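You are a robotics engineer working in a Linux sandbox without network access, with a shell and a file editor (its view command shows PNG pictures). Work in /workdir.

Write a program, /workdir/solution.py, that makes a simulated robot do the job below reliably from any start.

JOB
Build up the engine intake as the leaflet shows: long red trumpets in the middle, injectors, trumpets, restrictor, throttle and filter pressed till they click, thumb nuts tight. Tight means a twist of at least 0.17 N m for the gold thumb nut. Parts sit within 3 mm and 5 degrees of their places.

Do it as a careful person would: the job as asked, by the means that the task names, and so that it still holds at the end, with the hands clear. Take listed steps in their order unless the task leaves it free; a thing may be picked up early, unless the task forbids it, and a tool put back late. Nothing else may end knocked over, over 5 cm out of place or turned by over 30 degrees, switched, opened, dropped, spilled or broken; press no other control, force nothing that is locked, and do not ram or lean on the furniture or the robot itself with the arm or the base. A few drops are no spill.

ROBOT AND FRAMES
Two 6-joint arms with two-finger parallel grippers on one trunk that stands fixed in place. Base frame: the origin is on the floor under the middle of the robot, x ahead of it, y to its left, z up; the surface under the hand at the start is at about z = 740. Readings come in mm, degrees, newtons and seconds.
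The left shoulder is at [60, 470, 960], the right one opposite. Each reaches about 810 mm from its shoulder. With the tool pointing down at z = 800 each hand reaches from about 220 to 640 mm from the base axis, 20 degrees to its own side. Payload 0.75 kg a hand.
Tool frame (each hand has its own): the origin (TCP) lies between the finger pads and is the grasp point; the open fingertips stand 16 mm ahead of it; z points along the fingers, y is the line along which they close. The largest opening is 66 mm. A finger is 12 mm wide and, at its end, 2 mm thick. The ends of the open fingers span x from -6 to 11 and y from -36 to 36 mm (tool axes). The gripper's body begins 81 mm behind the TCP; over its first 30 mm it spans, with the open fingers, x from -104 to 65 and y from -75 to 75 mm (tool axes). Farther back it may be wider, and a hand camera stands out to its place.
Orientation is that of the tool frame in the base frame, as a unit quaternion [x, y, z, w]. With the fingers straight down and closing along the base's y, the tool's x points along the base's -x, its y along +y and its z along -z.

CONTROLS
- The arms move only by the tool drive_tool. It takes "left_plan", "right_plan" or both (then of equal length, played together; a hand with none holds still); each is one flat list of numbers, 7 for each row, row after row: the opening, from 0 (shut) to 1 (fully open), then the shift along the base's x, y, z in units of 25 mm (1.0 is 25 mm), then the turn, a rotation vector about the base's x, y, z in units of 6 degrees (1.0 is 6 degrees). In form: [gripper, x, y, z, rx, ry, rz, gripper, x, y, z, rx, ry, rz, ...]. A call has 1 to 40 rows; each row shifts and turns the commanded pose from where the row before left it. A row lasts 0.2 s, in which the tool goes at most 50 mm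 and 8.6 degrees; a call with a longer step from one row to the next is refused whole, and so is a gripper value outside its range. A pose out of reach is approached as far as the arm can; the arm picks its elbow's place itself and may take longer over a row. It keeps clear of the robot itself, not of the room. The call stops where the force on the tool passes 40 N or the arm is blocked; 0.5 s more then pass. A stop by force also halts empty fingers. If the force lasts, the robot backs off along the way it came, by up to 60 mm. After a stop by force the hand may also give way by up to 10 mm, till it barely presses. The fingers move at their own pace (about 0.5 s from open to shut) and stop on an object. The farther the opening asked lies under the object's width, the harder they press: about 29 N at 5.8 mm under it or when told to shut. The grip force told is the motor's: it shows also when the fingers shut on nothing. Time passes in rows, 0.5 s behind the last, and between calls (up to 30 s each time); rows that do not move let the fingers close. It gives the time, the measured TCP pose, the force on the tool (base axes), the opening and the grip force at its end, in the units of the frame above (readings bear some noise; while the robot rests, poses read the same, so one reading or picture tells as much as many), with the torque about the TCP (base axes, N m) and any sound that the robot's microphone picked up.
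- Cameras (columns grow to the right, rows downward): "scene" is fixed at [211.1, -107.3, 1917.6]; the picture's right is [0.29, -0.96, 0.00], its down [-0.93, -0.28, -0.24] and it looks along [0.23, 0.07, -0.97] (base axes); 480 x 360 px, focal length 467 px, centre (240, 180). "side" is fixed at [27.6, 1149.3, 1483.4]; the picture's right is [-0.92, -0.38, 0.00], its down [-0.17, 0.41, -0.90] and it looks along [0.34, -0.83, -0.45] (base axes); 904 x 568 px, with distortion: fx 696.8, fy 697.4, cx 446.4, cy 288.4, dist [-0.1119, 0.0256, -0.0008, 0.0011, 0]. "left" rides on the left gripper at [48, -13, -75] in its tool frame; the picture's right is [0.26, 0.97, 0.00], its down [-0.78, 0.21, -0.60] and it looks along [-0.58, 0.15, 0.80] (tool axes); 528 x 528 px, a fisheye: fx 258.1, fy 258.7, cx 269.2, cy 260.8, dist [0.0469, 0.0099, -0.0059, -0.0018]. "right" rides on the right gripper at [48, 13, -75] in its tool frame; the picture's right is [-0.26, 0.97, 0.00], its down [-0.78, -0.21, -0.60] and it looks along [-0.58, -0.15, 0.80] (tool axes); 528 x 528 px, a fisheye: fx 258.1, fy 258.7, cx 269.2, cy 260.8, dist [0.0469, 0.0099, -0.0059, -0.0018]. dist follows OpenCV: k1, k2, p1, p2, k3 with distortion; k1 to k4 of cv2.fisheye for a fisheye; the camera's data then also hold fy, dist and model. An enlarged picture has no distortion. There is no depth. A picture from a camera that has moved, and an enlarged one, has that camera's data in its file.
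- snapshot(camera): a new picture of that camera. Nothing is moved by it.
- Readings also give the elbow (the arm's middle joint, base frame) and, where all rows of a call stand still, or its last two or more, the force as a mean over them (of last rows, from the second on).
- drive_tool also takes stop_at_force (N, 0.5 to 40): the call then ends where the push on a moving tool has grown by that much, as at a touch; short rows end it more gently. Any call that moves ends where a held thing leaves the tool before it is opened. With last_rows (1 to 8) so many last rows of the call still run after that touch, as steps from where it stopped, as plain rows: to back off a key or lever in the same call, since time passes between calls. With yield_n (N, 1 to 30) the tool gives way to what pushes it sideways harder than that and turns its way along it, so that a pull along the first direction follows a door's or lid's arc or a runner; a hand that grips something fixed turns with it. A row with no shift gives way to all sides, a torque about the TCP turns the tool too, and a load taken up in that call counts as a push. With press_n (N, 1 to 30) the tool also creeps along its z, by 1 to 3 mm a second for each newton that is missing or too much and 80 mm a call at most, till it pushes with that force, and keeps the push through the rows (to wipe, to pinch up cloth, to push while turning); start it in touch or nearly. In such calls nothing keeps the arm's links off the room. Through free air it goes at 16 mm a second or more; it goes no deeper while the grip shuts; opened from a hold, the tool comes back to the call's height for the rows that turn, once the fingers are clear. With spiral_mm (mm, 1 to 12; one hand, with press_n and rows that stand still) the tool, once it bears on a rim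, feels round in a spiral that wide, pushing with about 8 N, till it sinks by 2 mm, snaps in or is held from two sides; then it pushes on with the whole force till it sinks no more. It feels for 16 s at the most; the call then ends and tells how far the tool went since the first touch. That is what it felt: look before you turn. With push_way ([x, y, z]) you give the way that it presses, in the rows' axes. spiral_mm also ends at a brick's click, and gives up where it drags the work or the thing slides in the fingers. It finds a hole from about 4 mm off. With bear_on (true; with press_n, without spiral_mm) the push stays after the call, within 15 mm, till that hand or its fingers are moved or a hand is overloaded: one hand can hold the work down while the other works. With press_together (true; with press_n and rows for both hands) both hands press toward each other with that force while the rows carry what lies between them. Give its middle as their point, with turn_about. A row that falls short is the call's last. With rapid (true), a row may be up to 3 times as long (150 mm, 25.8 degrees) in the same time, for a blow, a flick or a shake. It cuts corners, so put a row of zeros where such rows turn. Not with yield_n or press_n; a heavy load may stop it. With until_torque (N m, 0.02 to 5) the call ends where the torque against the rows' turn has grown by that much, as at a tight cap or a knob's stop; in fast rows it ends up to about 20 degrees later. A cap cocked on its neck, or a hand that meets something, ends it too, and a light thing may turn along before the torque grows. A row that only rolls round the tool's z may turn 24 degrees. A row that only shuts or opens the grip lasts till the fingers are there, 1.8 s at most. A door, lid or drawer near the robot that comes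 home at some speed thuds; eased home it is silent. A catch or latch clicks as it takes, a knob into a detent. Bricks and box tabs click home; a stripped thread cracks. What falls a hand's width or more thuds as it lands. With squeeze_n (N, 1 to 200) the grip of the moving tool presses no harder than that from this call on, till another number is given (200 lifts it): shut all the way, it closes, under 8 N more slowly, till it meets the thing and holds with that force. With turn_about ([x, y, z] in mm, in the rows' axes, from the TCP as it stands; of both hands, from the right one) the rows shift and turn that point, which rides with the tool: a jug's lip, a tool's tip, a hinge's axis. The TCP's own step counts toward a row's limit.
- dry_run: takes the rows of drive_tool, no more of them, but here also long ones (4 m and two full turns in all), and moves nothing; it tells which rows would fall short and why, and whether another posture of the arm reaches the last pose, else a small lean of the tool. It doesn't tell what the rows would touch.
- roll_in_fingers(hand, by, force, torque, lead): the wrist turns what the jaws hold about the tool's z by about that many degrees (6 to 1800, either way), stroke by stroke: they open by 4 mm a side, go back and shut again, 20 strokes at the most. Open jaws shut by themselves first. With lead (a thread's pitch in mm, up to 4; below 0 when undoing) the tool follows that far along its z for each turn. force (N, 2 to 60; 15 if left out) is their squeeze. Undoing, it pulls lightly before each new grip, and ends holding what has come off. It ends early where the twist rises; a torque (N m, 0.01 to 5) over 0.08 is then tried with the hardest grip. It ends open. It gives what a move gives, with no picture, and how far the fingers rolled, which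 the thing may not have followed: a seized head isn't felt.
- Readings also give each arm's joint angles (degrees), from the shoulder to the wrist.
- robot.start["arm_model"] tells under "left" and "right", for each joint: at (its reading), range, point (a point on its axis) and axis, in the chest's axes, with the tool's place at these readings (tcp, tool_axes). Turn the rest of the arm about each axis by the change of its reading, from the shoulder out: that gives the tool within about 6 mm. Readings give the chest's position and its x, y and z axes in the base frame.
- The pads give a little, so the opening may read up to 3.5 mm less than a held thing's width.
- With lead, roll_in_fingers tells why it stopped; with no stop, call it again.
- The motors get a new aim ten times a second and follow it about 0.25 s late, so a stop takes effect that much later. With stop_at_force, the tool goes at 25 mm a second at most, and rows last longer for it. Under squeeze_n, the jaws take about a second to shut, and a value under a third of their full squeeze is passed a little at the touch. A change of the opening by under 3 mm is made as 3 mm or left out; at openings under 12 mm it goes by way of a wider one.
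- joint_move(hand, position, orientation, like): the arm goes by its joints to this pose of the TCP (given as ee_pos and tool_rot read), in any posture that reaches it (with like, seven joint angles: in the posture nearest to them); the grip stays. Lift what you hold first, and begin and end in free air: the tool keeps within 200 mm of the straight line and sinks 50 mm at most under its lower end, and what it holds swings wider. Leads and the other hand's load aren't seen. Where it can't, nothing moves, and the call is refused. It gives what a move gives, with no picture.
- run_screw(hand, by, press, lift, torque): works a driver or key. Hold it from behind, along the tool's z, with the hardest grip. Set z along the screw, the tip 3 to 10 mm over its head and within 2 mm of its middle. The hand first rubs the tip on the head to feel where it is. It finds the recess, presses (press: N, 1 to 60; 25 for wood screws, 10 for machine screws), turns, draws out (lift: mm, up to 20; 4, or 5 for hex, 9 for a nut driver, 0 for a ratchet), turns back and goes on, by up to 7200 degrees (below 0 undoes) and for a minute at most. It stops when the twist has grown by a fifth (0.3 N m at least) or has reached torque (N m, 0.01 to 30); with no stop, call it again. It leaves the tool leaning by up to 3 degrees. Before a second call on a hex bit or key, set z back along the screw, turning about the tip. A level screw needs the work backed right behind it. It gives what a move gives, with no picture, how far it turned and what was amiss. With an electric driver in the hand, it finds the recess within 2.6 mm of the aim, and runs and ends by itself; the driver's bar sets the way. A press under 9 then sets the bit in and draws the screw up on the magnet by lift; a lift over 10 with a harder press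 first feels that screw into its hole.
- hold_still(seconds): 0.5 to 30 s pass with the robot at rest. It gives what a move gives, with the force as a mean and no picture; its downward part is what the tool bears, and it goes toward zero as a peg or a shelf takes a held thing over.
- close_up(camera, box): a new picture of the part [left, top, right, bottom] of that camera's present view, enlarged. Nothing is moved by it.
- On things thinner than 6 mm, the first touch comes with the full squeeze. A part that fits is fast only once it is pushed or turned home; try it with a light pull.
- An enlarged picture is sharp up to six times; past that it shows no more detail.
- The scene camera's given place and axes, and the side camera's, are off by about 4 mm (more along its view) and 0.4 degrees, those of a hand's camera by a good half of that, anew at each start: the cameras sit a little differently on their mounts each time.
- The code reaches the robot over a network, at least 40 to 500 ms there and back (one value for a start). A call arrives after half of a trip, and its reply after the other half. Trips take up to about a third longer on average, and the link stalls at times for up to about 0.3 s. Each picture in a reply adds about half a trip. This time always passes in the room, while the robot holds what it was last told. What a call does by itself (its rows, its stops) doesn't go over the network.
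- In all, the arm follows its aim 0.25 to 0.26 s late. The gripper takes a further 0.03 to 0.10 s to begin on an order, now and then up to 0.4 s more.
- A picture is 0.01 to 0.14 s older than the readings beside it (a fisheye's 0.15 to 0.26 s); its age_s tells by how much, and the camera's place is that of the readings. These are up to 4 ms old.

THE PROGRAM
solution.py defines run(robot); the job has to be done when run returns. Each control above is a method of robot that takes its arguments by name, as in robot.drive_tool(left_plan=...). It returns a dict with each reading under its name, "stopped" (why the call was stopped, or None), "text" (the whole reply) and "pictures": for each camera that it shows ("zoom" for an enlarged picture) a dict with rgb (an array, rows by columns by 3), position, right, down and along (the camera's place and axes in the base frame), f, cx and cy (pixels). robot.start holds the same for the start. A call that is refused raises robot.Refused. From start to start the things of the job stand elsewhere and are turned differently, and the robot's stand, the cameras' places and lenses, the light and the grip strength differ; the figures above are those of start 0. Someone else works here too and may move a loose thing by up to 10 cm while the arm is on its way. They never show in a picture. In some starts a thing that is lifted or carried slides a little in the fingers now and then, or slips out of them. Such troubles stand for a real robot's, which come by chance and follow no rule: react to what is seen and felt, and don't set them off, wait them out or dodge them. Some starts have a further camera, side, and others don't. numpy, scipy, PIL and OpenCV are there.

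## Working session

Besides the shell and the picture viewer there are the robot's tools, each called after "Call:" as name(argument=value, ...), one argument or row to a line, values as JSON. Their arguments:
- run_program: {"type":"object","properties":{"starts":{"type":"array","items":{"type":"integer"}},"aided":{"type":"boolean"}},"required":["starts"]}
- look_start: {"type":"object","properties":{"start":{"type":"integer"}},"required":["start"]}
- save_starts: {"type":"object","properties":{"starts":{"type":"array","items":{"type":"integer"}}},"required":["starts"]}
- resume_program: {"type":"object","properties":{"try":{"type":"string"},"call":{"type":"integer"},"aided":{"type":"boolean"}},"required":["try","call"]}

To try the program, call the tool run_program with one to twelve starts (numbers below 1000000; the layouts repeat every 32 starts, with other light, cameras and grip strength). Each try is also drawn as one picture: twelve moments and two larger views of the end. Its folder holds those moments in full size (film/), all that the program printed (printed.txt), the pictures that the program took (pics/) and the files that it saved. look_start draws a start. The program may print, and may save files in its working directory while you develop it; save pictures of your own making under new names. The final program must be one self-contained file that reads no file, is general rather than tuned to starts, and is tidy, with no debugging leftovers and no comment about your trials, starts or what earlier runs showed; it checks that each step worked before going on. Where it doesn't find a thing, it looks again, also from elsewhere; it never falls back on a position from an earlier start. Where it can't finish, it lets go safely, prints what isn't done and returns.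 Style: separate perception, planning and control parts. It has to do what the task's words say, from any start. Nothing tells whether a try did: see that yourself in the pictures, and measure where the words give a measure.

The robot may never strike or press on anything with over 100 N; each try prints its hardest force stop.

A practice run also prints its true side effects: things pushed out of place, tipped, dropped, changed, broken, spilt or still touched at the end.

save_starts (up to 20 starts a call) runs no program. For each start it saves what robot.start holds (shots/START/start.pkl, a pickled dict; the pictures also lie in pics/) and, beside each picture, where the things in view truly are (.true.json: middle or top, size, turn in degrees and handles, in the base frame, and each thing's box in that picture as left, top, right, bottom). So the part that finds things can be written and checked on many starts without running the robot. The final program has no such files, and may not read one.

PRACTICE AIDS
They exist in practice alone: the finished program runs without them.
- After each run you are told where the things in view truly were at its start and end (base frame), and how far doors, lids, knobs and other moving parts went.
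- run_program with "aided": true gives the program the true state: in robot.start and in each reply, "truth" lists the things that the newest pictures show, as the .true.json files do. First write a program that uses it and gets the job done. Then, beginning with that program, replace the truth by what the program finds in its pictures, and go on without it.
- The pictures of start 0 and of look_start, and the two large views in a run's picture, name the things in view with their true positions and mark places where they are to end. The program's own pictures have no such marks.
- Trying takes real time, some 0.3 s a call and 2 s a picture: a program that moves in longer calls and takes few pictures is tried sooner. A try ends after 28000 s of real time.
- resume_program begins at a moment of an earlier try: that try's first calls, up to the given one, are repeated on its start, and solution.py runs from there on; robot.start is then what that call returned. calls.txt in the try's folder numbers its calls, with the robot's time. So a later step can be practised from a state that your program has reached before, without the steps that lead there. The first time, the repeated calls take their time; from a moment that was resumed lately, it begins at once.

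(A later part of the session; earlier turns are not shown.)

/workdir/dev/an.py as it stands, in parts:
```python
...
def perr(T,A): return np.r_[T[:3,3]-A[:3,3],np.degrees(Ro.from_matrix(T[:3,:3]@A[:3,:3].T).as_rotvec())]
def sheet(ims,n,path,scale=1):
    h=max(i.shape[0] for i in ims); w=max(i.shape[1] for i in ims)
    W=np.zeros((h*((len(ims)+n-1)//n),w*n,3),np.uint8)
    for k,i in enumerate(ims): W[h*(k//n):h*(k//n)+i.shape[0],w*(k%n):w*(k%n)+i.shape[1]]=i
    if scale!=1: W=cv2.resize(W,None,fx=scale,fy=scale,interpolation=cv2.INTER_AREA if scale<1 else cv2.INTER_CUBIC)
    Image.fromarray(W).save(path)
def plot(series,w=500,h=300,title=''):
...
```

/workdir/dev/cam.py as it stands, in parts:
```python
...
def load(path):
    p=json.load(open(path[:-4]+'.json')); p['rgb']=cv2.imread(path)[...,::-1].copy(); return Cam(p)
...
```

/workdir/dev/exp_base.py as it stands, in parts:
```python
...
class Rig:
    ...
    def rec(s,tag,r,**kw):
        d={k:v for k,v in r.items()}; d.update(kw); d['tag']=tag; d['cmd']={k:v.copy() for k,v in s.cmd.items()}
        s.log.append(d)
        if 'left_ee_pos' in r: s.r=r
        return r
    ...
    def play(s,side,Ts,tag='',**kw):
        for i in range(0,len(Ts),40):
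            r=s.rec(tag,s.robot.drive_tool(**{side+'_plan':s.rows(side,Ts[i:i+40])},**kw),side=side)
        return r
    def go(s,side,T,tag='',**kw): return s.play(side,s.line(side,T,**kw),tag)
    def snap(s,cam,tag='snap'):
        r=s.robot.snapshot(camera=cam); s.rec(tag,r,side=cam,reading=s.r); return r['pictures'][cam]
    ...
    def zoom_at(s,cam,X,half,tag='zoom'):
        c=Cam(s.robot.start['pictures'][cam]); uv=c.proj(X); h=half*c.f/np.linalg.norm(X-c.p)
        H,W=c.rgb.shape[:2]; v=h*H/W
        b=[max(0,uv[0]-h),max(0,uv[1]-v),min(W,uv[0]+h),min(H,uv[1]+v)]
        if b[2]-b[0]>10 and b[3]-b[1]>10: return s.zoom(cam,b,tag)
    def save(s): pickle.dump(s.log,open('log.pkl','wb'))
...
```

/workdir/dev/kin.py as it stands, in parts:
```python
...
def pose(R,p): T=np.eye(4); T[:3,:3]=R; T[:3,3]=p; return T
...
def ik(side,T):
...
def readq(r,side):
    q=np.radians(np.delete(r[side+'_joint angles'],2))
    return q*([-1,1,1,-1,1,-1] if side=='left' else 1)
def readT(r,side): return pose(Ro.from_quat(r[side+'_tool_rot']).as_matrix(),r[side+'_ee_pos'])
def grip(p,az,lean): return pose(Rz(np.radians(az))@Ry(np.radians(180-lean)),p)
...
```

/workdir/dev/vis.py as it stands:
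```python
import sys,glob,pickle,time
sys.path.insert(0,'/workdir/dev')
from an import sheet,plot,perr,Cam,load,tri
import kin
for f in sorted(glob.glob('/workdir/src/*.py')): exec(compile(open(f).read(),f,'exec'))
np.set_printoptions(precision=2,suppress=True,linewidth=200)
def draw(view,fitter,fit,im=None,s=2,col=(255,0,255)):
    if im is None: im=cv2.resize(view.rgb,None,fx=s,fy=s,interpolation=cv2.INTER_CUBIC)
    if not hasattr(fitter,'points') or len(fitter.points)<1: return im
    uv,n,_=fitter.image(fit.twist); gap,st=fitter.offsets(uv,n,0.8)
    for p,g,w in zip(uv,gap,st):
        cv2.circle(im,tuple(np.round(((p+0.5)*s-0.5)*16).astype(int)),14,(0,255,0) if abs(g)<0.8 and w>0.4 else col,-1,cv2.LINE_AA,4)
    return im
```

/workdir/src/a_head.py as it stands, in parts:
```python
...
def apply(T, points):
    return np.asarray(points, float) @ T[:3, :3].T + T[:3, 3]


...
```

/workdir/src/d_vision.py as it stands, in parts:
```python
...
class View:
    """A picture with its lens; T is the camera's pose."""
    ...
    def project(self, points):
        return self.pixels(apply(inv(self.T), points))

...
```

```bash
cd /workdir && cat dev/bundle.py dev/t1.py dev/t2.py dev/an.py dev/cam.py dev/mos.py dev/e1.py; ls runs; ls tmp
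```

```text
from vis import *
def allpts(solids,eye,step):
    f=[e for s in solids for e in s.edges(eye,step)]
    return np.vstack([a for a,b in f]),np.vstack([b for a,b in f])
def bundle(model,P,obs,free,windows=(2,1.5,1,1,0.8,0.7),step=1.013,lens=False,verbose=True,psig=2.0):
    """obs: list of dict(view,T,sigma,hiders); returns refined P; T updated"""
    P=dict(P); n=len(free); P0=dict(P)
    for w in windows:
        m=n+(4 if lens else 0)
        H=np.eye(m)/psig**2; b=np.zeros(m); b[:n]=[(P0[k]-P[k])/psig**2 for k in free]; keep=[]; sup=[]
        S=model(P); Sd=[model({**P,k:P[k]+1e-5}) for k in free]
        for o in obs:
            v,T=o['view'],o['T']; eye=v.T[:3,3]; e=apply(inv(T),eye); st=o.get('step',step); o.setdefault('T0',T.copy())
            X,D=allpts(S,e,st); W=apply(T,X); ok=v.contains(v.project(W)); ok[ok]=unhidden(W[ok],eye,[Body(S,T)]+o.get('hiders',[]))
            if ok.sum()<10: continue
            X,D=X[ok],D[ok]; uv=v.project(apply(T,X)); a=v.project(apply(T,X+.1*D))-uv; nn=np.c_[a[:,1],-a[:,0]]/length(a)[:,None]
            F=EdgeFitter(v,S,T,np.ones(6)); gap,s=F.offsets(uv,nn,w)
            cols=[]
            for Sk in Sd:
                Xk=allpts(Sk,e,st)[0]
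                cols.append(((v.project(apply(T,Xk[ok]))-uv)*nn).sum(1)*1e5 if len(Xk)==len(ok) else np.zeros(len(uv)))
            if lens:
                z=1.0*(v.fisheye is not None); r=(uv-v.centre)/v.focal
                cols+=[z*nn[:,0],z*nn[:,1],z*(r*nn).sum(1),z*(r*nn).sum(1)*(r*r).sum(1)*2.58]
            Jp=np.array(cols).T.reshape(len(uv),m)
            Jt=np.array([((v.project(apply(T@nudge(t*1e-5),X))-uv)*nn).sum(1)*1e5 for t in np.eye(6)]).T
            wt=s/(1+(gap/(0.7*w))**2)**2/w**2*0.3
            pr=np.diag(1/o['sigma']**2); A=Jt.T@(wt[:,None]*Jt)+pr; B=Jt.T@(wt[:,None]*Jp); g=Jt.T@(wt*gap)-pr@twist_of(inv(o['T0'])@T)
            Ai=np.linalg.inv(A); H+=Jp.T@(wt[:,None]*Jp)-B.T@Ai@B; b+=Jp.T@(wt*gap)-B.T@Ai@g; keep.append((o,Ai,B,g))
            sup.append(np.mean(s*np.exp(-.5*(gap/.8)**2))); o['uv'],o['gap'],o['st']=uv,gap,s
        d=np.linalg.solve(H,b)
        for k,x in zip(free,d): P[k]+=x
        for o,Ai,B,g in keep:
            o['T']=o['T']@nudge(Ai@(g-B@d))
            v=o['view']
            if lens and v.fisheye is not None: v.centre=v.centre+d[n:n+2]; v.focal=v.focal+d[n+2]; v.fisheye=v.fisheye+[d[n+3]*0.01,0,0,0]
        if verbose: print('w',w,'support %.3f'%np.mean(sup))
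    sd=np.sqrt(np.diag(np.linalg.inv(H)))
    print(', '.join('%s=%.2f(%.2f)'%(k,P[k],s) for k,s in zip(free,sd)))
    return P
def show(o,s=2,crop=False):
    im=cv2.resize(o['view'].rgb,None,fx=s,fy=s,interpolation=cv2.INTER_CUBIC)
    for p,g,w in zip(o['uv'],o['gap'],o['st']):
        cv2.circle(im,tuple(np.round(((p+0.5)*s-0.5)*16).astype(int)),10,(0,255,0) if abs(g)<0.8 and w>0.4 else (255,0,255),-1,cv2.LINE_AA,4)
    if crop:
        a=np.maximum((o['uv'].min(0)-12)*s,0).astype(int); b=((o['uv'].max(0)+12)*s).astype(int); im=im[a[1]:b[1],a[0]:b[0]]
    return im
from vis import *
JIG=[Slab(rectangle(-114,50,-150,150),0,6,levels=(),sparse=2),Slab(rectangle(-93,27,-128,128),6,12,sparse=2),
 Slab(clipped(44,147,5,14),46,55,holes=[(0,y,19) for y in (-105,-35,35,105)],sparse=2),
 Slab(rectangle(-113,-100.3,-30,30),5.9,6.1)]
for y in (-105,-35,35,105):
    JIG+=[Round([(11,12),(11,22.5),(10,23.5)],rings=[(11,12),(4.7,22.5)],at=(-78,y),bore=[(4.7,12),(4.7,22.3),(6,23.5)]),Round(cylinder(23,12,46),at=(0,y),bore=cylinder(19,12,46),outline=False)]
for y in (-70,70):
    JIG+=[Round(cylinder(3,12,88),at=(-78,y)),Round(cylinder(3,55,128),at=(0,y))]
J0=upright(562.3,-34.5,740)
if __name__=='__main__':
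    L=pickle.load(open('/workdir/runs/005_start0/log.pkl','rb'))
    ims=[];out=[]
    for d in L:
        if d['tag'] in('cal','hyst'):
            k=d['side']; v=View(d['pictures'][k]); t=time.time(); Tt=kin.readT(d['reading'],k)
            F=EdgeFitter(v,JIG,J0,spread(6,2.5),pivot=Tt,step=2.0); f=F.run(5)
            E=inv(f.T@inv(J0)@Tt)@Tt
            print(k,d['tag'],'%.2f %d %.1fs'%(f.support,f.count,time.time()-t),-f.twist/spread(1,1))
            ims.append(draw(v,F,f,s=1)); out.append((k,d['tag'],d['reading'],d['pictures'][k],J0@inv(f.T)@v.T,f.support))
    pickle.dump(out,open('/workdir/tmp/cal0.pkl','wb'))
    sheet(ims[:3]+ims[30:33],3,'/workdir/tmp/a.png')
from bundle import *
from t1 import J0
P=dict(lx0=-93,lx1=27,ly=128,lz=12,px=44,py=147,cx=5,cy=14,pz=55,br=19,ax0=-113,ax1=-100.3,ay=30,az=6,fx=-78,sr=11,hr=4.7,hz=22.5,r=3,bx0=-114,by=150,bz=5,sz=22.5,hr2=6,hz2=23.5,pz0=46)
def model(p):
    J=[Slab(rectangle(p['bx0'],50,-p['by'],p['by']),0,p['bz'],sparse=2),Slab(rectangle(p['lx0'],p['lx1'],-p['ly'],p['ly']),6,p['lz'],sparse=2),
     Slab(clipped(p['px'],p['py'],p['cx'],p['cy']),p['pz0'],p['pz'],holes=[(0,y,p['br']) for y in (-105,-35,35,105)],sparse=2,levels=(p['pz0'],p['pz'])),
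     Slab(rectangle(p['ax0'],p['ax1'],-p['ay'],p['ay']),5,p['az'])]
    for y in (-105,-35,35,105):
        J+=[Round([(p['sr'],12),(p['sr'],p['sz']),(10,p['hz2'])],rings=[(p['sr'],p['lz']),(p['hr'],p['hz'])],at=(p['fx'],y),bore=[(p['hr'],12),(p['hr'],p['hz']),(6,p['hz2'])]),Round(cylinder(23,12,46),at=(0,y),bore=cylinder(19,12,46),outline=False)]
    for y in (-70,70):
        J+=[Round(cylinder(p['r'],12,72),at=(p['fx'],y)),Round(cylinder(p['r'],55,112),at=(0,y))]
    return J
obs=[]
for k,tag,r,pic,Tc,s in pickle.load(open('/workdir/tmp/cal0.pkl','rb')):
    if tag=='cal': obs.append(dict(view=View(pic,Tc),T=J0.copy(),sigma=spread(5,3)))
L=pickle.load(open('/workdir/runs/005_start0/log.pkl','rb'))
for d in [d for d in L if d['tag']=='zoom'][:4]:
    v=View(d['pictures']['zoom']); v.centre-=0.5; F=EdgeFitter(v,model(P),shifted(J0,[0,0,-3.5]),spread(2,.3)); f=F.run(); print(f.support)
    obs.append(dict(view=v,T=f.T,sigma=spread(5,1),step=0.513))
free=[k for k in P if k not in('hr2','hz2','sz','pz')]
P=bundle(model,P,obs,free,lens=True)
v=obs[0]['view']; print(v.centre,v.focal,v.fisheye)
sheet([show(obs[0],1.7),show(obs[26],1.7)],2,'/workdir/tmp/a.png')
pickle.dump([J0@inv(o['T'])@o['view'].T for o in obs[:48]],open('/workdir/tmp/cal0b.pkl','wb'))
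import sys; sys.path.insert(0,'/workdir/dev')
from cam import *
from kin import *
from PIL import Image
np.set_printoptions(precision=2,suppress=True,linewidth=200)
def perr(T,A): return np.r_[T[:3,3]-A[:3,3],np.degrees(Ro.from_matrix(T[:3,:3]@A[:3,:3].T).as_rotvec())]
def sheet(ims,n,path,scale=1):
    h=max(i.shape[0] for i in ims); w=max(i.shape[1] for i in ims)
    W=np.zeros((h*((len(ims)+n-1)//n),w*n,3),np.uint8)
    for k,i in enumerate(ims): W[h*(k//n):h*(k//n)+i.shape[0],w*(k%n):w*(k%n)+i.shape[1]]=i
    if scale!=1: W=cv2.resize(W,None,fx=scale,fy=scale,interpolation=cv2.INTER_AREA if scale<1 else cv2.INTER_CUBIC)
    Image.fromarray(W).save(path)
def plot(series,w=500,h=300,title=''):
    im=np.full((h,w,3),255,np.uint8)
    xs=np.concatenate([np.asarray(s[0],float) for s in series]); ys=np.concatenate([np.asarray(s[1],float) for s in series])
    x0,x1,y0,y1=xs.min(),xs.max()+1e-9,ys.min(),ys.max()+1e-9
    X=lambda x:int(45+(x-x0)/(x1-x0)*(w-55)); Y=lambda y:int(h-20-(y-y0)/(y1-y0)*(h-40))
    for v in np.linspace(y0,y1,5): cv2.line(im,(45,Y(v)),(w,Y(v)),(225,225,225)); cv2.putText(im,'%.3g'%v,(0,Y(v)+4),0,.35,(0,0,0))
    for v in np.linspace(x0,x1,5): cv2.line(im,(X(v),15),(X(v),h-20),(225,225,225)); cv2.putText(im,'%.3g'%v,(X(v)-20,h-5),0,.35,(0,0,0))
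    cols=[(200,0,0),(0,130,0),(0,0,220),(200,130,0),(150,0,180),(0,160,160)]
    for k,s in enumerate(series):
        pts=[(X(a),Y(b)) for a,b in zip(s[0],s[1])]
        for p in pts: cv2.circle(im,p,2,cols[k%6],-1)
        if len(s)>2: cv2.polylines(im,[np.array(pts,np.int32)],False,cols[k%6])
    cv2.putText(im,title,(50,12),0,.45,(0,0,0)); return im
import numpy as np, cv2, json, pickle
class Cam:
    def __init__(s,p):
        s.p=np.array(p['position'],float); s.R=np.array([p['right'],p['down'],p['along']],float).T
        u,_,vt=np.linalg.svd(s.R); s.R=u@vt
        s.f=p['f']; s.fy=p.get('fy',p['f']); s.cx=p['cx']; s.cy=p['cy']; s.model=p.get('model'); s.dist=np.array(p.get('dist',[0,0,0,0,0]),float)
        s.rgb=p.get('rgb')
    def projc(s,X):
        X=np.asarray(X,float)
        if s.model=='fisheye':
            r=np.hypot(X[...,0],X[...,1])+1e-12; th=np.arctan2(r,X[...,2]); k=s.dist
            d=th*(1+k[0]*th**2+k[1]*th**4+k[2]*th**6+k[3]*th**8)
            x=X[...,0]/r*d;y=X[...,1]/r*d
        else:
            x=X[...,0]/X[...,2];y=X[...,1]/X[...,2]
            if s.model=='radial':
                k1,k2,p1,p2,k3=s.dist; r2=x*x+y*y; g=1+k1*r2+k2*r2**2+k3*r2**3
                x,y=x*g+2*p1*x*y+p2*(r2+2*x*x), y*g+p1*(r2+2*y*y)+2*p2*x*y
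        return np.stack([s.f*x+s.cx,s.fy*y+s.cy],-1)
    def proj(s,X): return s.projc((np.asarray(X,float)-s.p)@s.R)
    def rayc(s,uv):
        uv=np.asarray(uv,float); x=(uv[...,0]-s.cx)/s.f; y=(uv[...,1]-s.cy)/s.fy
        if s.model=='fisheye':
            d=np.hypot(x,y)+1e-12; th=d.copy(); k=s.dist
            for _ in range(12): th=d/(1+k[0]*th**2+k[1]*th**4+k[2]*th**6+k[3]*th**8)
            return np.stack([x/d*np.sin(th),y/d*np.sin(th),np.cos(th)],-1)
        if s.model=='radial':
            k1,k2,p1,p2,k3=s.dist; x0,y0=x,y
            for _ in range(15):
                r2=x*x+y*y; g=1+k1*r2+k2*r2**2+k3*r2**3
                x,y=(x0-2*p1*x*y-p2*(r2+2*x*x))/g,(y0-p1*(r2+2*y*y)-2*p2*x*y)/g
        v=np.stack([x,y,np.ones_like(x)],-1); return v/np.linalg.norm(v,axis=-1,keepdims=True)
    def ray(s,uv): return s.rayc(uv)@s.R.T
    def onz(s,uv,z):
        r=s.ray(uv); return s.p+r*((z-s.p[2])/r[...,2])[...,None]
def load(path):
    p=json.load(open(path[:-4]+'.json')); p['rgb']=cv2.imread(path)[...,::-1].copy(); return Cam(p)
def tri(cams,uvs):
    A=np.zeros((3,3));b=np.zeros(3)
    for c,uv in zip(cams,uvs):
        r=c.ray(uv);M=np.eye(3)-np.outer(r,r);A+=M;b+=M@c.p
    return np.linalg.solve(A,b)
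from vis import *
def mosaic(i):
    L=pickle.load(open(f'/workdir/runs/007_start{i}/log.pkl','rb'))
    T=[d['pictures']['zoom'] for d in L if d['tag']=='tile']
    p=dict(T[0]); p['rgb']=np.vstack([np.hstack([t['rgb'] for t in T[3*r:3*r+3]]) for r in range(3)])
    return p,L
def top(v,z,x0=200,x1=800,y0=-560,y1=600,s=1):
    X,Y=np.meshgrid(np.arange(x1,x0,-s),np.arange(y1,y0,-s),indexing='ij')
    uv=v.project(np.dstack([X,Y,0*X+z])).astype(np.float32)
    return cv2.remap(v.rgb,uv,None,cv2.INTER_LINEAR)
if __name__=='__main__':
    ims=[]
    for i in range(12):
        p,L=mosaic(i); ims.append(top(View(p),770))
    sheet(ims,3,'/workdir/tmp/a.png',0.55)
def run(robot):
    g=Rig(robot)
    try:
        g.rec('start',robot.start)
        for k,sg in (('left',1),('right',-1)):
            g.go(k,grip([230,sg*400,1150],0,0))
        g.snap('scene')
        for X in ([530,40,780],[530,-100,780]):
            g.zoom_at('scene',np.array(X,float),110); g.zoom_at('side',np.array(X,float),130)
        g.zoom_at('side',np.array([560,-300,770.]),130)
        g.zoom_at('side',np.array([400,0,770.]),130)
        rng=np.random.default_rng(0)
        for k,sg in (('left',1),('right',-1)):
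            n=0
            while n<24:
                p=np.array([rng.uniform(380,560),sg*rng.uniform(-60,180)-30,rng.uniform(900,990)])
                az=np.degrees(np.arctan2(p[1]-SH[k][1],p[0]-60))+rng.uniform(-45,45)+sg*10
                T=grip(p,az,rng.uniform(0,38)); q=ik(k,T)
                if q is None or q[2]<np.radians(30) or q[1]>np.radians(68): continue
                n+=1
                g.go(k,T,'pose'); g.rec('hold',robot.hold_still(seconds=0.5),side=k); g.snap(k,'cal')
            T0=grip([470,sg*60-30,910],-sg*40,25); g.go(k,T0,'base')
            for i in range(3): g.play(k,[T0]*2,'zero')
            for ax in range(3):
                for d in [1,2,3,4,5,6,5,4,3,2,1,0,-1,-2,-3,-4,-5,-6,-4,-2,0]:
                    T=T0.copy(); T[ax,3]+=d; g.play(k,[T],'step%d'%ax)
                    if abs(d)==6: g.snap(k,'hyst')
            g.go(k,grip([230,sg*400,1150],0,0))
    finally:
        g.save()
002_start0
003_start2
004_start0
005_start0
006_start0
007_start0
007_start1
007_start10
007_start11
007_start2
007_start3
007_start4
007_start5
007_start6
007_start7
007_start8
007_start9
a.png
b.png
cal0.pkl
cal0b.pkl
m.png
m2.png
z0.png
z1.png
z2.png
z3.png
```

View /workdir/start0/pics/000_side.png

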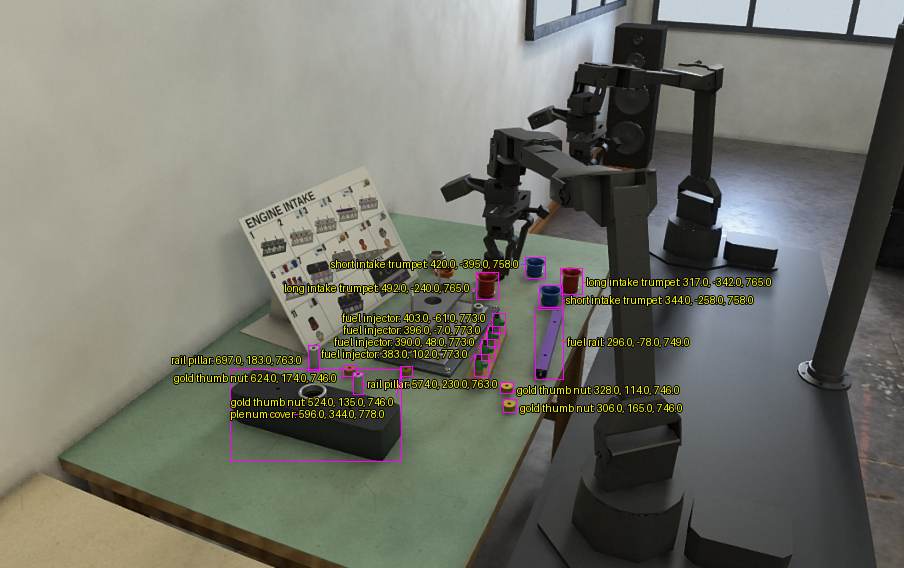

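View /workdir/start0/pics/000_left.png

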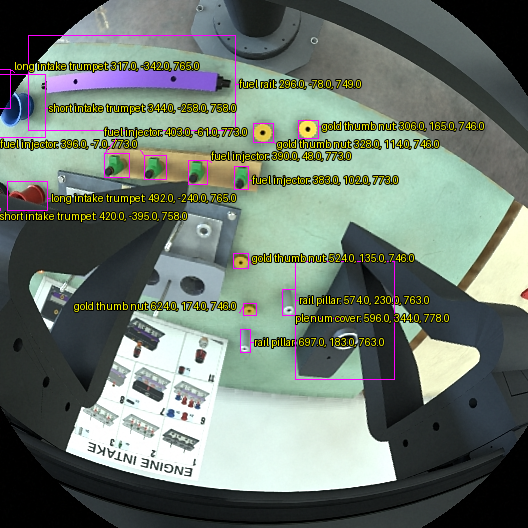

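```bash
cd /workdir && cat dev/e2.py && cat > dev/t5.py <<'E'
from an import *
L=pickle.load(open('/workdir/runs/005_start0/log.pkl','rb'))
for tag in ('step0','step1','step2'):
    print(tag)
    for d in L:
        if d['tag']==tag and d['side']=='right':
            T=readT(d,'right'); C=d['cmd']['right']
            print(C[:3,3], perr(T,C), np.degrees(ik('right',T)-ik('right',C)))
E
cd dev && python t5.py
```

```text
def run(robot):
    g=Rig(robot)
    try:
        g.rec('start',robot.start)
        g.go('right',grip([230,-400,1150],0,0))
        k='left'
        T0=grip([470,90,950],-40,25)
        g.cmd[k]=T0.copy()
        r=g.rec('jm',robot.joint_move(hand=k,position=T0[:3,3].tolist(),orientation=Ro.from_matrix(T0[:3,:3]).as_quat().tolist()),side=k)
        print(r['text'][:300], g.err(k))
        q0=ik(k,T0)
        for j,(amp,n) in enumerate([(0.8,8),(2.0,10),(2.0,10),(1.0,7),(1.0,7),(1.0,7)]):
            seq=np.r_[np.arange(1,n+1),np.arange(n-1,-n-1,-1),np.arange(-n+1,n//2),0]*amp/n
            for i,a in enumerate(seq):
                q=q0.copy(); q[j]+=np.radians(a); g.play(k,[fk(k,q)],'j%d'%j)
                if i%2==0: g.snap(k,'pic%d'%j)
    finally:
        g.save()
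step0
[471. -90. 910.] [-1.5  -1.6  -1.2   0.02  1.02  0.47] [-0.37  0.03 -0.03  1.43  0.71 -1.49]
[472. -90. 910.] [-2.4  -1.6  -1.3   0.02  1.02  0.47] [-0.3  -0.09  0.19  1.38  0.61 -1.38]
[473. -90. 910.] [-2.6  -2.3  -2.2  -0.12  1.09  0.45] [-0.32 -0.07  0.3   1.3   0.63 -1.36]
[474. -90. 910.] [-2.4  -1.8  -2.8  -0.16  1.19  0.46] [-0.31  0.11  0.08  1.35  0.77 -1.37]
[475. -90. 910.] [-3.2  -1.8  -2.7  -0.15  1.22  0.32] [-0.23  0.01  0.24  1.26  0.74 -1.09]
[476. -90. 910.] [-2.9  -1.6  -2.7  -0.15  1.22  0.32] [-0.23  0.07  0.13  1.26  0.79 -1.1 ]
[475. -90. 910.] [-1.7  -1.5  -2.6  -0.15  1.22  0.32] [-0.32  0.24 -0.18  1.31  0.92 -1.22]
[474. -90. 910.] [-0.6  -1.5  -2.6  -0.15  1.22  0.32] [-0.41  0.39 -0.44  1.37  1.03 -1.34]
[473. -90. 910.] [ 0.3  -1.5  -2.8  -0.15  1.22  0.32] [-0.49  0.53 -0.63  1.42  1.08 -1.44]
[472. -90. 910.] [ 1.2  -1.6  -3.   -0.15  1.22  0.32] [-0.57  0.65 -0.8   1.47  1.12 -1.56]
[471. -90. 910.] [ 0.5  -2.2  -5.2  -0.33  1.4   0.31] [-0.56  0.76 -0.6   1.45  1.06 -1.54]
[470. -90. 910.] [ 0.5  -1.6  -5.8  -0.37  1.5   0.32] [-0.53  0.92 -0.79  1.49  1.19 -1.53]
[469. -90. 910.] [ 0.6  -2.3  -8.2  -0.35  1.53  0.18] [-0.58  1.03 -0.47  1.49  0.78 -1.44]
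[468. -90. 910.] [  0.6   -2.9  -10.2   -0.39   1.64   0.18] [-0.66  1.14 -0.29  1.59  0.58 -1.57]
[467. -90. 910.] [  0.6   -3.2  -11.5   -0.49   1.84   0.31] [-0.73  1.31 -0.36  1.8   0.7  -1.87]
[466. -90. 910.] [  0.3   -3.5  -12.7   -0.6    1.8    0.28] [-0.69  1.34 -0.17  1.63  0.53 -1.74]
[465. -90. 910.] [  1.1   -3.5  -12.7   -0.6    1.8    0.28] [-0.76  1.44 -0.35  1.68  0.6  -1.83]
[464. -90. 910.] [  0.2   -2.9  -12.6   -0.63   1.91   0.29] [-0.65  1.44 -0.39  1.69  0.74 -1.73]
[466. -90. 910.] [ -1.9   -3.   -12.4   -0.63   1.91   0.29] [-0.48  1.13  0.08  1.58  0.58 -1.5 ]
[468. -90. 910.] [ -3.1   -3.7  -12.5   -0.53   1.95   0.31] [-0.49  0.87  0.56  1.71  0.33 -1.57]
[470. -90. 910.] [ -4.1   -3.   -10.8   -0.35   1.77   0.32] [-0.35  0.58  0.77  1.64  0.16 -1.39]
step1
[470. -89. 910.] [-3.5  -3.5  -9.7  -0.3   1.65  0.35] [-0.43  0.45  0.8   1.64  0.13 -1.5 ]
[470. -88. 910.] [-2.9  -4.   -8.3  -0.16  1.58  0.37] [-0.54  0.29  0.82  1.79  0.12 -1.71]
[470. -87. 910.] [-2.7  -4.8  -8.   -0.16  1.58  0.37] [-0.63  0.2   0.92  1.84  0.11 -1.82]
[470. -86. 910.] [-1.5  -4.6  -5.2  -0.04  1.26  0.34] [-0.66  0.03  0.72  1.67  0.17 -1.74]
[470. -85. 910.] [-0.4  -4.7  -3.3   0.24  1.22  0.31] [-0.82 -0.08  0.58  1.97  0.19 -2.  ]
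[470. -84. 910.] [-0.4  -4.8  -2.5   0.28  1.11  0.3 ] [-0.8  -0.2   0.66  1.9   0.13 -1.95]
[470. -85. 910.] [-0.6  -2.8  -2.8   0.28  1.11  0.3 ] [-0.61  0.05  0.29  1.79  0.25 -1.7 ]
[470. -86. 910.] [-0.6  -1.8  -2.8   0.28  1.11  0.3 ] [-0.53  0.18  0.07  1.74  0.34 -1.59]
[470. -87. 910.] [-0.6  -0.8  -2.8   0.28  1.11  0.3 ] [-0.44  0.31 -0.15  1.69  0.44 -1.48]
[470. -88. 910.] [-0.6   0.2  -2.9   0.28  1.11  0.3 ] [-0.35  0.44 -0.35  1.64  0.51 -1.37]
[470. -89. 910.] [-0.9  -0.8  -4.6  -0.04  1.26  0.34] [-0.37  0.55 -0.29  1.51  0.66 -1.38]
[470. -90. 910.] [-1.5  -0.4  -5.9  -0.08  1.37  0.35] [-0.31  0.67 -0.24  1.53  0.61 -1.33]
[470. -91. 910.] [-0.2  -1.   -6.2  -0.08  1.37  0.35] [-0.47  0.79 -0.39  1.63  0.63 -1.54]
[470. -92. 910.] [-1.   -1.1  -7.6  -0.16  1.58  0.37] [-0.45  0.87 -0.3   1.74  0.67 -1.59]
[470. -93. 910.] [-1.7  -0.4  -9.3  -0.26  1.54  0.34] [-0.28  1.01 -0.2   1.49  0.48 -1.29]
[470. -94. 910.] [-1.3  -1.   -9.7  -0.3   1.65  0.35] [-0.39  1.07 -0.24  1.61  0.57 -1.47]
[470. -95. 910.] [ -1.5   -0.3  -10.2   -0.3    1.65   0.35] [-0.31  1.17 -0.31  1.57  0.54 -1.36]
[470. -96. 910.] [ -1.4   -1.   -11.5   -0.49   1.84   0.31] [-0.37  1.32 -0.38  1.56  0.73 -1.38]
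[470. -94. 910.] [ -1.6   -3.2  -11.6   -0.49   1.84   0.31] [-0.55  1.03  0.14  1.67  0.5  -1.62]
[470. -92. 910.] [ -2.1   -4.7  -11.2   -0.38   1.88   0.33] [-0.68  0.72  0.59  1.89  0.31 -1.87]
[470. -90. 910.] [-2.6  -3.9  -9.1  -0.19  1.68  0.37] [-0.58  0.46  0.67  1.87  0.21 -1.79]
step2
[470. -90. 911.] [-2.3  -3.6  -9.5  -0.19  1.68  0.37] [-0.58  0.56  0.58  1.87  0.2  -1.78]
[470. -90. 912.] [-1.8  -3.4  -9.5  -0.19  1.68  0.37] [-0.6   0.65  0.43  1.87  0.26 -1.81]
[470. -90. 913.] [ -2.    -3.5  -10.    -0.35   1.77   0.32] [-0.57  0.73  0.35  1.75  0.43 -1.66]
[470. -90. 914.] [ -1.9   -3.5  -10.6   -0.35   1.77   0.32] [-0.57  0.78  0.38  1.75  0.34 -1.66]
[470. -90. 915.] [ -2.    -3.5  -11.4   -0.35   1.77   0.32] [-0.57  0.82  0.48  1.74  0.21 -1.64]
[470. -90. 916.] [ -2.3   -3.8  -12.3   -0.38   1.88   0.33] [-0.59  0.85  0.58  1.81  0.18 -1.7 ]
[470. -90. 915.] [ -2.    -3.5  -10.9   -0.35   1.77   0.32] [-0.57  0.79  0.44  1.74  0.29 -1.64]
[470. -90. 914.] [-1.9  -3.4  -9.6  -0.35  1.77  0.32] [-0.57  0.72  0.28  1.75  0.51 -1.65]
[470. -90. 913.] [-1.9  -3.5  -8.2  -0.31  1.67  0.31] [-0.56  0.56  0.29  1.69  0.55 -1.61]
[470. -90. 912.] [-1.5  -3.1  -6.9  -0.19  1.68  0.37] [-0.6   0.55  0.08  1.87  0.72 -1.81]
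[470. -90. 911.] [-1.5  -3.   -6.   -0.16  1.58  0.37] [-0.57  0.45  0.09  1.8   0.7  -1.74]
[470. -90. 910.] [-1.   -2.5  -4.7   0.05  1.42  0.27] [-0.57  0.36  0.05  1.8   0.57 -1.63]
[470. -90. 909.] [-1.   -2.6  -3.8   0.05  1.42  0.27] [-0.58  0.28 -0.01  1.81  0.7  -1.65]
[470. -90. 908.] [-0.8  -2.2  -2.5   0.09  1.31  0.26] [-0.54  0.22 -0.14  1.73  0.79 -1.57]
[470. -90. 907.] [-0.7  -2.1  -1.6   0.09  1.31  0.26] [-0.54  0.18 -0.26  1.74  0.95 -1.58]
[470. -90. 906.] [ 0.   -1.7  -0.9   0.32  1.01  0.29] [-0.55  0.09 -0.14  1.72  0.55 -1.63]
[470. -90. 905.] [-0.1  -1.7  -0.2   0.32  1.01  0.29] [-0.54  0.03 -0.18  1.72  0.65 -1.63]
[470. -90. 904.] [ 0.1  -1.5   0.8   0.35  0.9   0.29] [-0.52 -0.04 -0.23  1.65  0.67 -1.57]
[470. -90. 906.] [ 0.   -1.7  -1.6   0.35  0.9   0.29] [-0.53  0.1   0.03  1.65  0.27 -1.57]
[470. -90. 908.] [-0.5  -2.1  -3.9   0.28  1.11  0.3 ] [-0.57  0.24  0.19  1.78  0.17 -1.66]
[470. -90. 910.] [-1.   -2.6  -6.3   0.05  1.42  0.27] [-0.58  0.46  0.2   1.8   0.32 -1.64]
```

```bash
cd /workdir && cat > dev/t5.py <<'E'
from an import *
L=pickle.load(open('/workdir/runs/006_start0/log.pkl','rb'))
ims=[]
for j in range(6):
    D=[d for d in L if d['tag']=='j%d'%j]
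    c=np.array([np.degrees(ik('left',d['cmd']['left'])) for d in D]); m=np.array([np.degrees(ik('left',readT(d,'left'))) for d in D]); mq=np.array([np.degrees(readq(d,'left')) for d in D])
    c0=c[-1]
    ims.append(plot([(c[:,j]-c0[j],m[:,j]-c0[j],1),(c[:,j]-c0[j],mq[:,j]-c0[j],1)],380,280,'j%d meas vs cmd'%j))
    ims.append(plot([(np.arange(len(c)),m[:,k]-c[:,k],1) for k in range(6)],380,280,'err all joints'))
sheet(ims,4,'/workdir/tmp/a.png')
print(L[1]['text'][:1500])
E
cd dev && python t5.py
```

```text
clock: 2.5
left_ee_pos: [334.3, 110.9, 1008.0]
left_tool_rot: [0.002, 1.0, 0.006, -0.006]
left_force: [-0.2, 0.0, 0.0]
left_moment: [-0.09, 0.06, -0.01]
left_opening: 66.0
left_grip_force: 0.1
left_joint angles: [52.6, 19.4, 0.0, 73.6, 0.1, 88.0, 52.3]
left_elbow: [155.1, 346.2, 1223.0]
right_ee_pos: [232.7, -397.7, 1154.4]
right_tool_rot: [0.002, 1.0, 0.004, 0.0]
right_force: [5.4, 2.5, 5.2]
right_moment: [0.05, -0.32, -0.03]
right_opening: 66.0
right_grip_force: 0.0
right_joint angles: [22.2, -29.3, 0.0, 99.2, 0.5, 110.0, 22.5]
right_elbow: [-28.3, -505.8, 1251.1]
right joints allow a turn about the tool's z of: [150.0, -190.0]
chest position: [-0.0, -0.0, 960.0]
chest axes: [[1.0, 0.0, 0.0], [0.0, 1.0, 0.0], [0.0, 0.0, 1.0]]
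```

View /workdir/tmp/a.png

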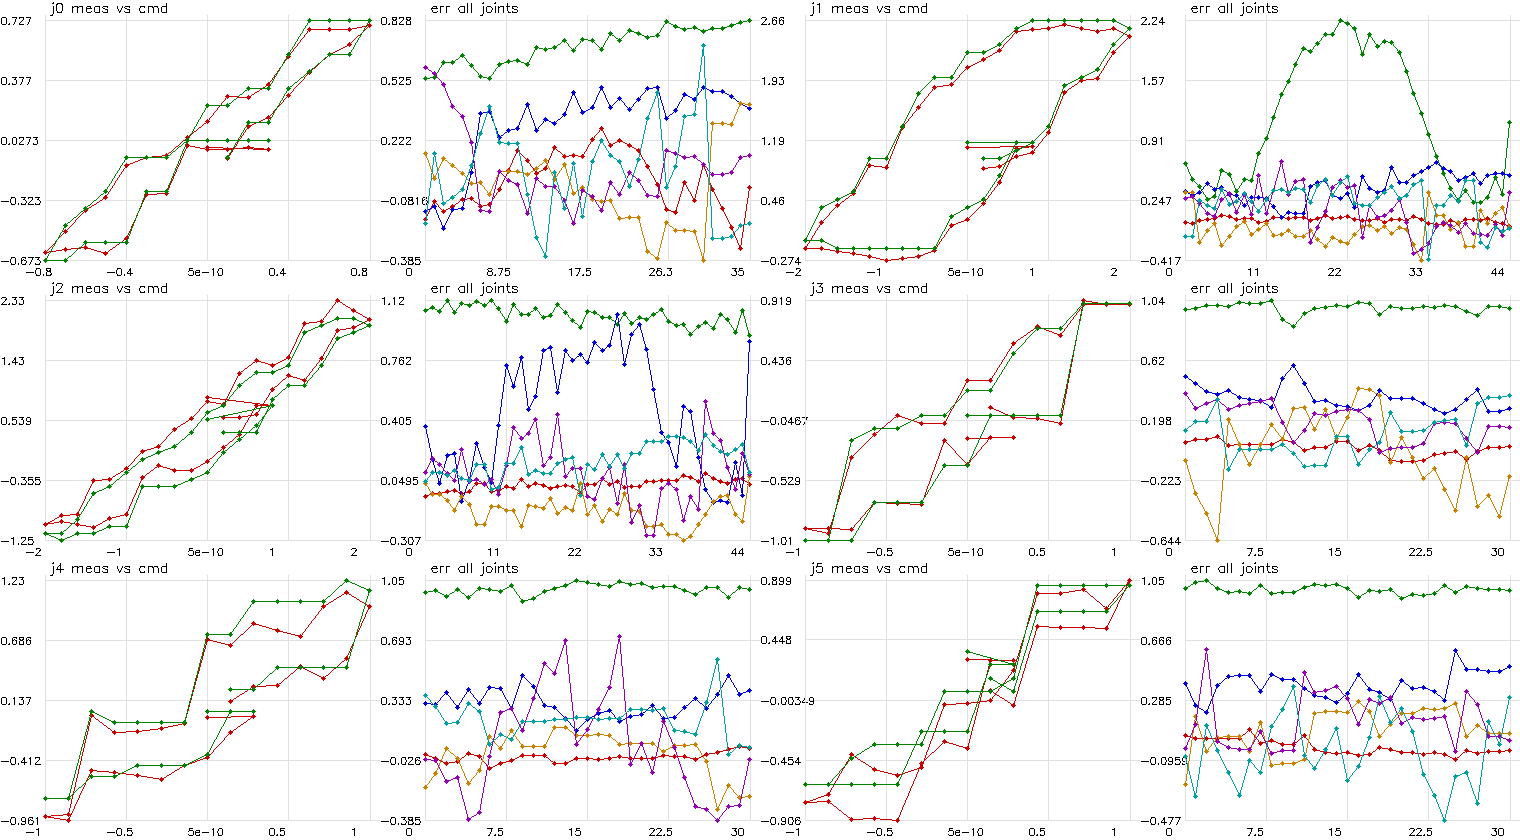

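```bash
cd /workdir && cat > dev/e4.py <<'E'
def run(robot):
    import os
    g=Rig(robot)
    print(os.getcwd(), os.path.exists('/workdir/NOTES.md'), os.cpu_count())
    try:
        g.rec('start',robot.start)
        g.go('right',grip([230,-400,1150],0,0))
        k='left'; C=np.array(robot.start['pictures']['side']['position'])
        P=np.array([470,430,1050.]); v=(P-C)/np.linalg.norm(P-C)
        z=np.cross([0,0,1.],v); z/=np.linalg.norm(z); z*=np.sign(z[0]); w=np.cross(v,z)
        for name,R in [('y',np.c_[w,v,z]),('x',np.c_[-v,np.cross(z,-v),z]),('mx',np.c_[v,np.cross(z,v),z]),('z',np.c_[-z,np.cross(-v,-z),-v])]:
            T=pose(R,P+R[:,2]*40); g.cmd[k]=T.copy()
            try: g.rec('jm',robot.joint_move(hand=k,position=T[:3,3].tolist(),orientation=Ro.from_matrix(R).as_quat().tolist()),side=k)
            except robot.Refused as e: print(name,str(e)[:200]); continue
            for o in (1.0,0.3):
                g.open[k]=o; g.play(k,[T]*3); g.zoom_at('side',P-R[:,2]*(30 if name!='z' else 0),210,'g'+name)
                g.zoom_at('side',P,95,'f'+name); g.snap(k,'h'+name)
        T=grip([400,430,1000],0,0); g.cmd[k]=T.copy()
        g.rec('jm',robot.joint_move(hand=k,position=T[:3,3].tolist(),orientation=Ro.from_matrix(T[:3,:3]).as_quat().tolist(),like=[0,0,0,90,0,90,0]),side=k)
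        for o in (1.0,0.75,0.5,0.25,0.0):
            g.open[k]=o; g.play(k,[T]*4); g.snap(k,'open'); print(g.r['left_opening'],end=' ')
        g.open[k]=0.5
        T0=grip([470,90,900],-20,25); g.go(k,T0)
        rng=np.random.default_rng(0)
        for i in range(30):
            T=T0.copy(); 
            if i>=8: T[:3,3]+=rng.uniform(-1.5,1.5,3)
            U=T.copy(); U[:3,3]+=[-6,3,22] if i%2 else [0,0,22]
            g.play(k,[U,U]+g_line(U,T,2),'rep')
    finally:
        g.save()
def g_line(U,T,n): return [pose(T[:3,:3],U[:3,3]+(T[:3,3]-U[:3,3])*(i+1)/n) for i in range(n)]
E
cat dev/cam.py dev/kin.py dev/exp_base.py dev/e4.py > solution.py
```

```text
(no output)
```

Call:
run_program(
  starts=[0],
)

```text
start 0: the program ran to its end; ended at 101 s after 71 calls; force stops 0; side effects: none; picture: runs/008_start0/film.png
truly, at the start (base frame, mm): rail pillar middle [574.0, 230.0, 763.0], turned -113.0 degrees; rail pillar middle [697.0, 183.0, 763.0], turned -118.0 degrees; fuel rail middle [296.0, -78.0, 749.0], turned -83.0 degrees; plenum cover middle [596.0, 344.0, 778.0], turned 1.0 degrees; fuel injector middle [383.0, 102.0, 773.0], turned -83.0 degrees; fuel injector middle [390.0, 48.0, 773.0], turned -83.0 degrees; fuel injector middle [396.0, -7.0, 773.0], turned -83.0 degrees; fuel injector middle [403.0, -61.0, 773.0], turned -83.0 degrees; gold thumb nut middle [328.0, 114.0, 746.0], turned -94.0 degrees; gold thumb nut middle [306.0, 165.0, 746.0], turned -103.0 degrees; short intake trumpet middle [344.0, -258.0, 758.0], turned -93.0 degrees; long intake trumpet middle [317.0, -342.0, 765.0], turned -124.0 degrees; long intake trumpet middle [492.0, -240.0, 765.0], turned -101.0 degrees; short intake trumpet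 middle [420.0, -395.0, 758.0], turned -108.0 degrees; gold thumb nut middle [524.0, 135.0, 746.0], turned -76.0 degrees; gold thumb nut middle [624.0, 174.0, 746.0], turned -63.0 degrees
truly, at the end (base frame, mm): rail pillar middle [574.0, 230.0, 763.0], turned -113.0 degrees; rail pillar middle [697.0, 183.0, 763.0], turned -118.0 degrees; fuel rail middle [296.0, -78.0, 749.0], turned -83.0 degrees; plenum cover middle [596.0, 344.0, 778.0], turned 1.0 degrees; fuel injector middle [383.0, 102.0, 773.0], turned -83.0 degrees; fuel injector middle [390.0, 48.0, 773.0], turned -83.0 degrees; fuel injector middle [396.0, -7.0, 773.0], turned -83.0 degrees; fuel injector middle [403.0, -61.0, 773.0], turned -83.0 degrees; gold thumb nut middle [328.0, 114.0, 746.0], turned -94.0 degrees; gold thumb nut middle [306.0, 165.0, 746.0], turned -103.0 degrees; short intake trumpet middle [344.0, -258.0, 758.0], turned -93.0 degrees; long intake trumpet middle [317.0, -342.0, 765.0], turned -124.0 degrees; long intake trumpet middle [492.0, -240.0, 765.0], turned -101.0 degrees; short intake trumpet middle [420.0, -395.0, 758.0], turned -108.0 degrees; gold thumb nut middle [524.0, 135.0, 746.0], turned -76.0 degrees; gold thumb nut middle [624.0, 174.0, 746.0], turned -63.0 degrees
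/workdir/runs/008_start0 True 2
z it found no way there; nothing moved
66.0 49.9 32.9 17.1 0.0
```

```bash
cd /workdir && cat > dev/t6.py <<'E'
from vis import *
L=pickle.load(open('/workdir/runs/008_start0/log.pkl','rb'))
def rect(d,a,b,ra,rb,s,at=(0,0,0)):
    v=View(d['pictures']['zoom']); T=kin.readT(d['reading'],'left')
    A,B=np.meshgrid(np.arange(ra[0],ra[1],1/s),np.arange(rb[0],rb[1],1/s))
    P=np.zeros(A.shape+(3,))+at; P[...,a]=A; P[...,b]=B
    im=cv2.remap(v.rgb,v.project(apply(T,P)).astype(np.float32),None,cv2.INTER_LINEAR)
    im=(255*(im/255.)**0.6).astype(np.uint8)
    for x in range(-200,200,20):
        if ra[0]<x<ra[1]:
            u=int((x-ra[0])*s); im[:,u]=im[:,u]*.6+np.array([100,0,0]); cv2.putText(im,str(x),(u-10,10),0,.35,(255,255,0))
        if rb[0]<x<rb[1]:
            u=int((x-rb[0])*s); im[u]=im[u]*.6+np.array([100,0,0]); cv2.putText(im,str(x),(0,u),0,.35,(255,255,0))
    return im
ims=[]
for tag,b in (('gy',0),('gx',1),('gmx',1)):
    for d in [d for d in L if d['tag']==tag][:2 if tag!='gmx' else 0]:
        ims.append(rect(d,2,b,(-210,40),(-125,100),2.6))
sheet(ims,2,'/workdir/tmp/a.png')
for d in L:
    if d['tag']=='rep': print(perr(kin.readT(d,'left'),d['cmd']['left']))
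E
cd dev && python t6.py
```

```text
[-1.6   0.1  -4.3   0.4   0.55  0.02]
[-2.9   0.9  -5.6   0.71  0.73 -0.16]
[-2.3   0.5  -4.2   0.56  0.5  -0.2 ]
[-2.4   1.1  -5.9   0.6   0.74 -0.19]
[-0.8   0.1  -3.4   0.42  0.52 -0.11]
[-1.8   0.4  -3.9   0.42  0.52 -0.11]
[-1.4   1.4  -5.9   0.56  0.64 -0.07]
[-2.5   2.1  -4.7   0.71  0.73 -0.16]
[-1.01  1.09 -4.22  0.38  0.56  0.13]
[-2.75  1.06 -5.74  0.56  0.64 -0.07]
[-2.32  0.21 -4.53  0.42  0.52 -0.11]
[-3.51  1.15 -6.51  0.71  0.73 -0.16]
[-0.87  1.2  -3.89  0.4   0.53 -0.  ]
[-1.83 -1.29 -4.12  0.54  0.53 -0.07]
[-1.7  -0.17 -4.38  0.4   0.53 -0.  ]
[-2.67  0.89 -4.34  0.45  0.52 -0.22]
[-1.45  0.45 -3.79  0.4   0.53 -0.  ]
[-2.54  1.34 -5.25  0.43  0.55 -0.09]
[-0.67  1.33 -4.51  0.4   0.53 -0.  ]
[-1.66  1.32 -4.63  0.4   0.53 -0.  ]
[-2.56  1.63 -8.9   0.84  0.93 -0.03]
[-3.37  0.69 -6.37  0.6   0.74 -0.19]
[-1.18  0.49 -3.87  0.31  0.54 -0.13]
[-2.97  1.82 -5.77  0.69  0.73 -0.05]
[-1.45  0.9  -5.06  0.51  0.53  0.04]
[-2.12  1.17 -5.78  0.58  0.63 -0.18]
[-0.71  2.25 -3.85  0.38  0.56  0.13]
[-3.39  2.51 -4.36  0.66  0.73  0.06]
[-1.71  2.1  -4.57  0.53  0.64  0.04]
[-3.44  2.2  -6.42  0.79  0.83  0.08]
```

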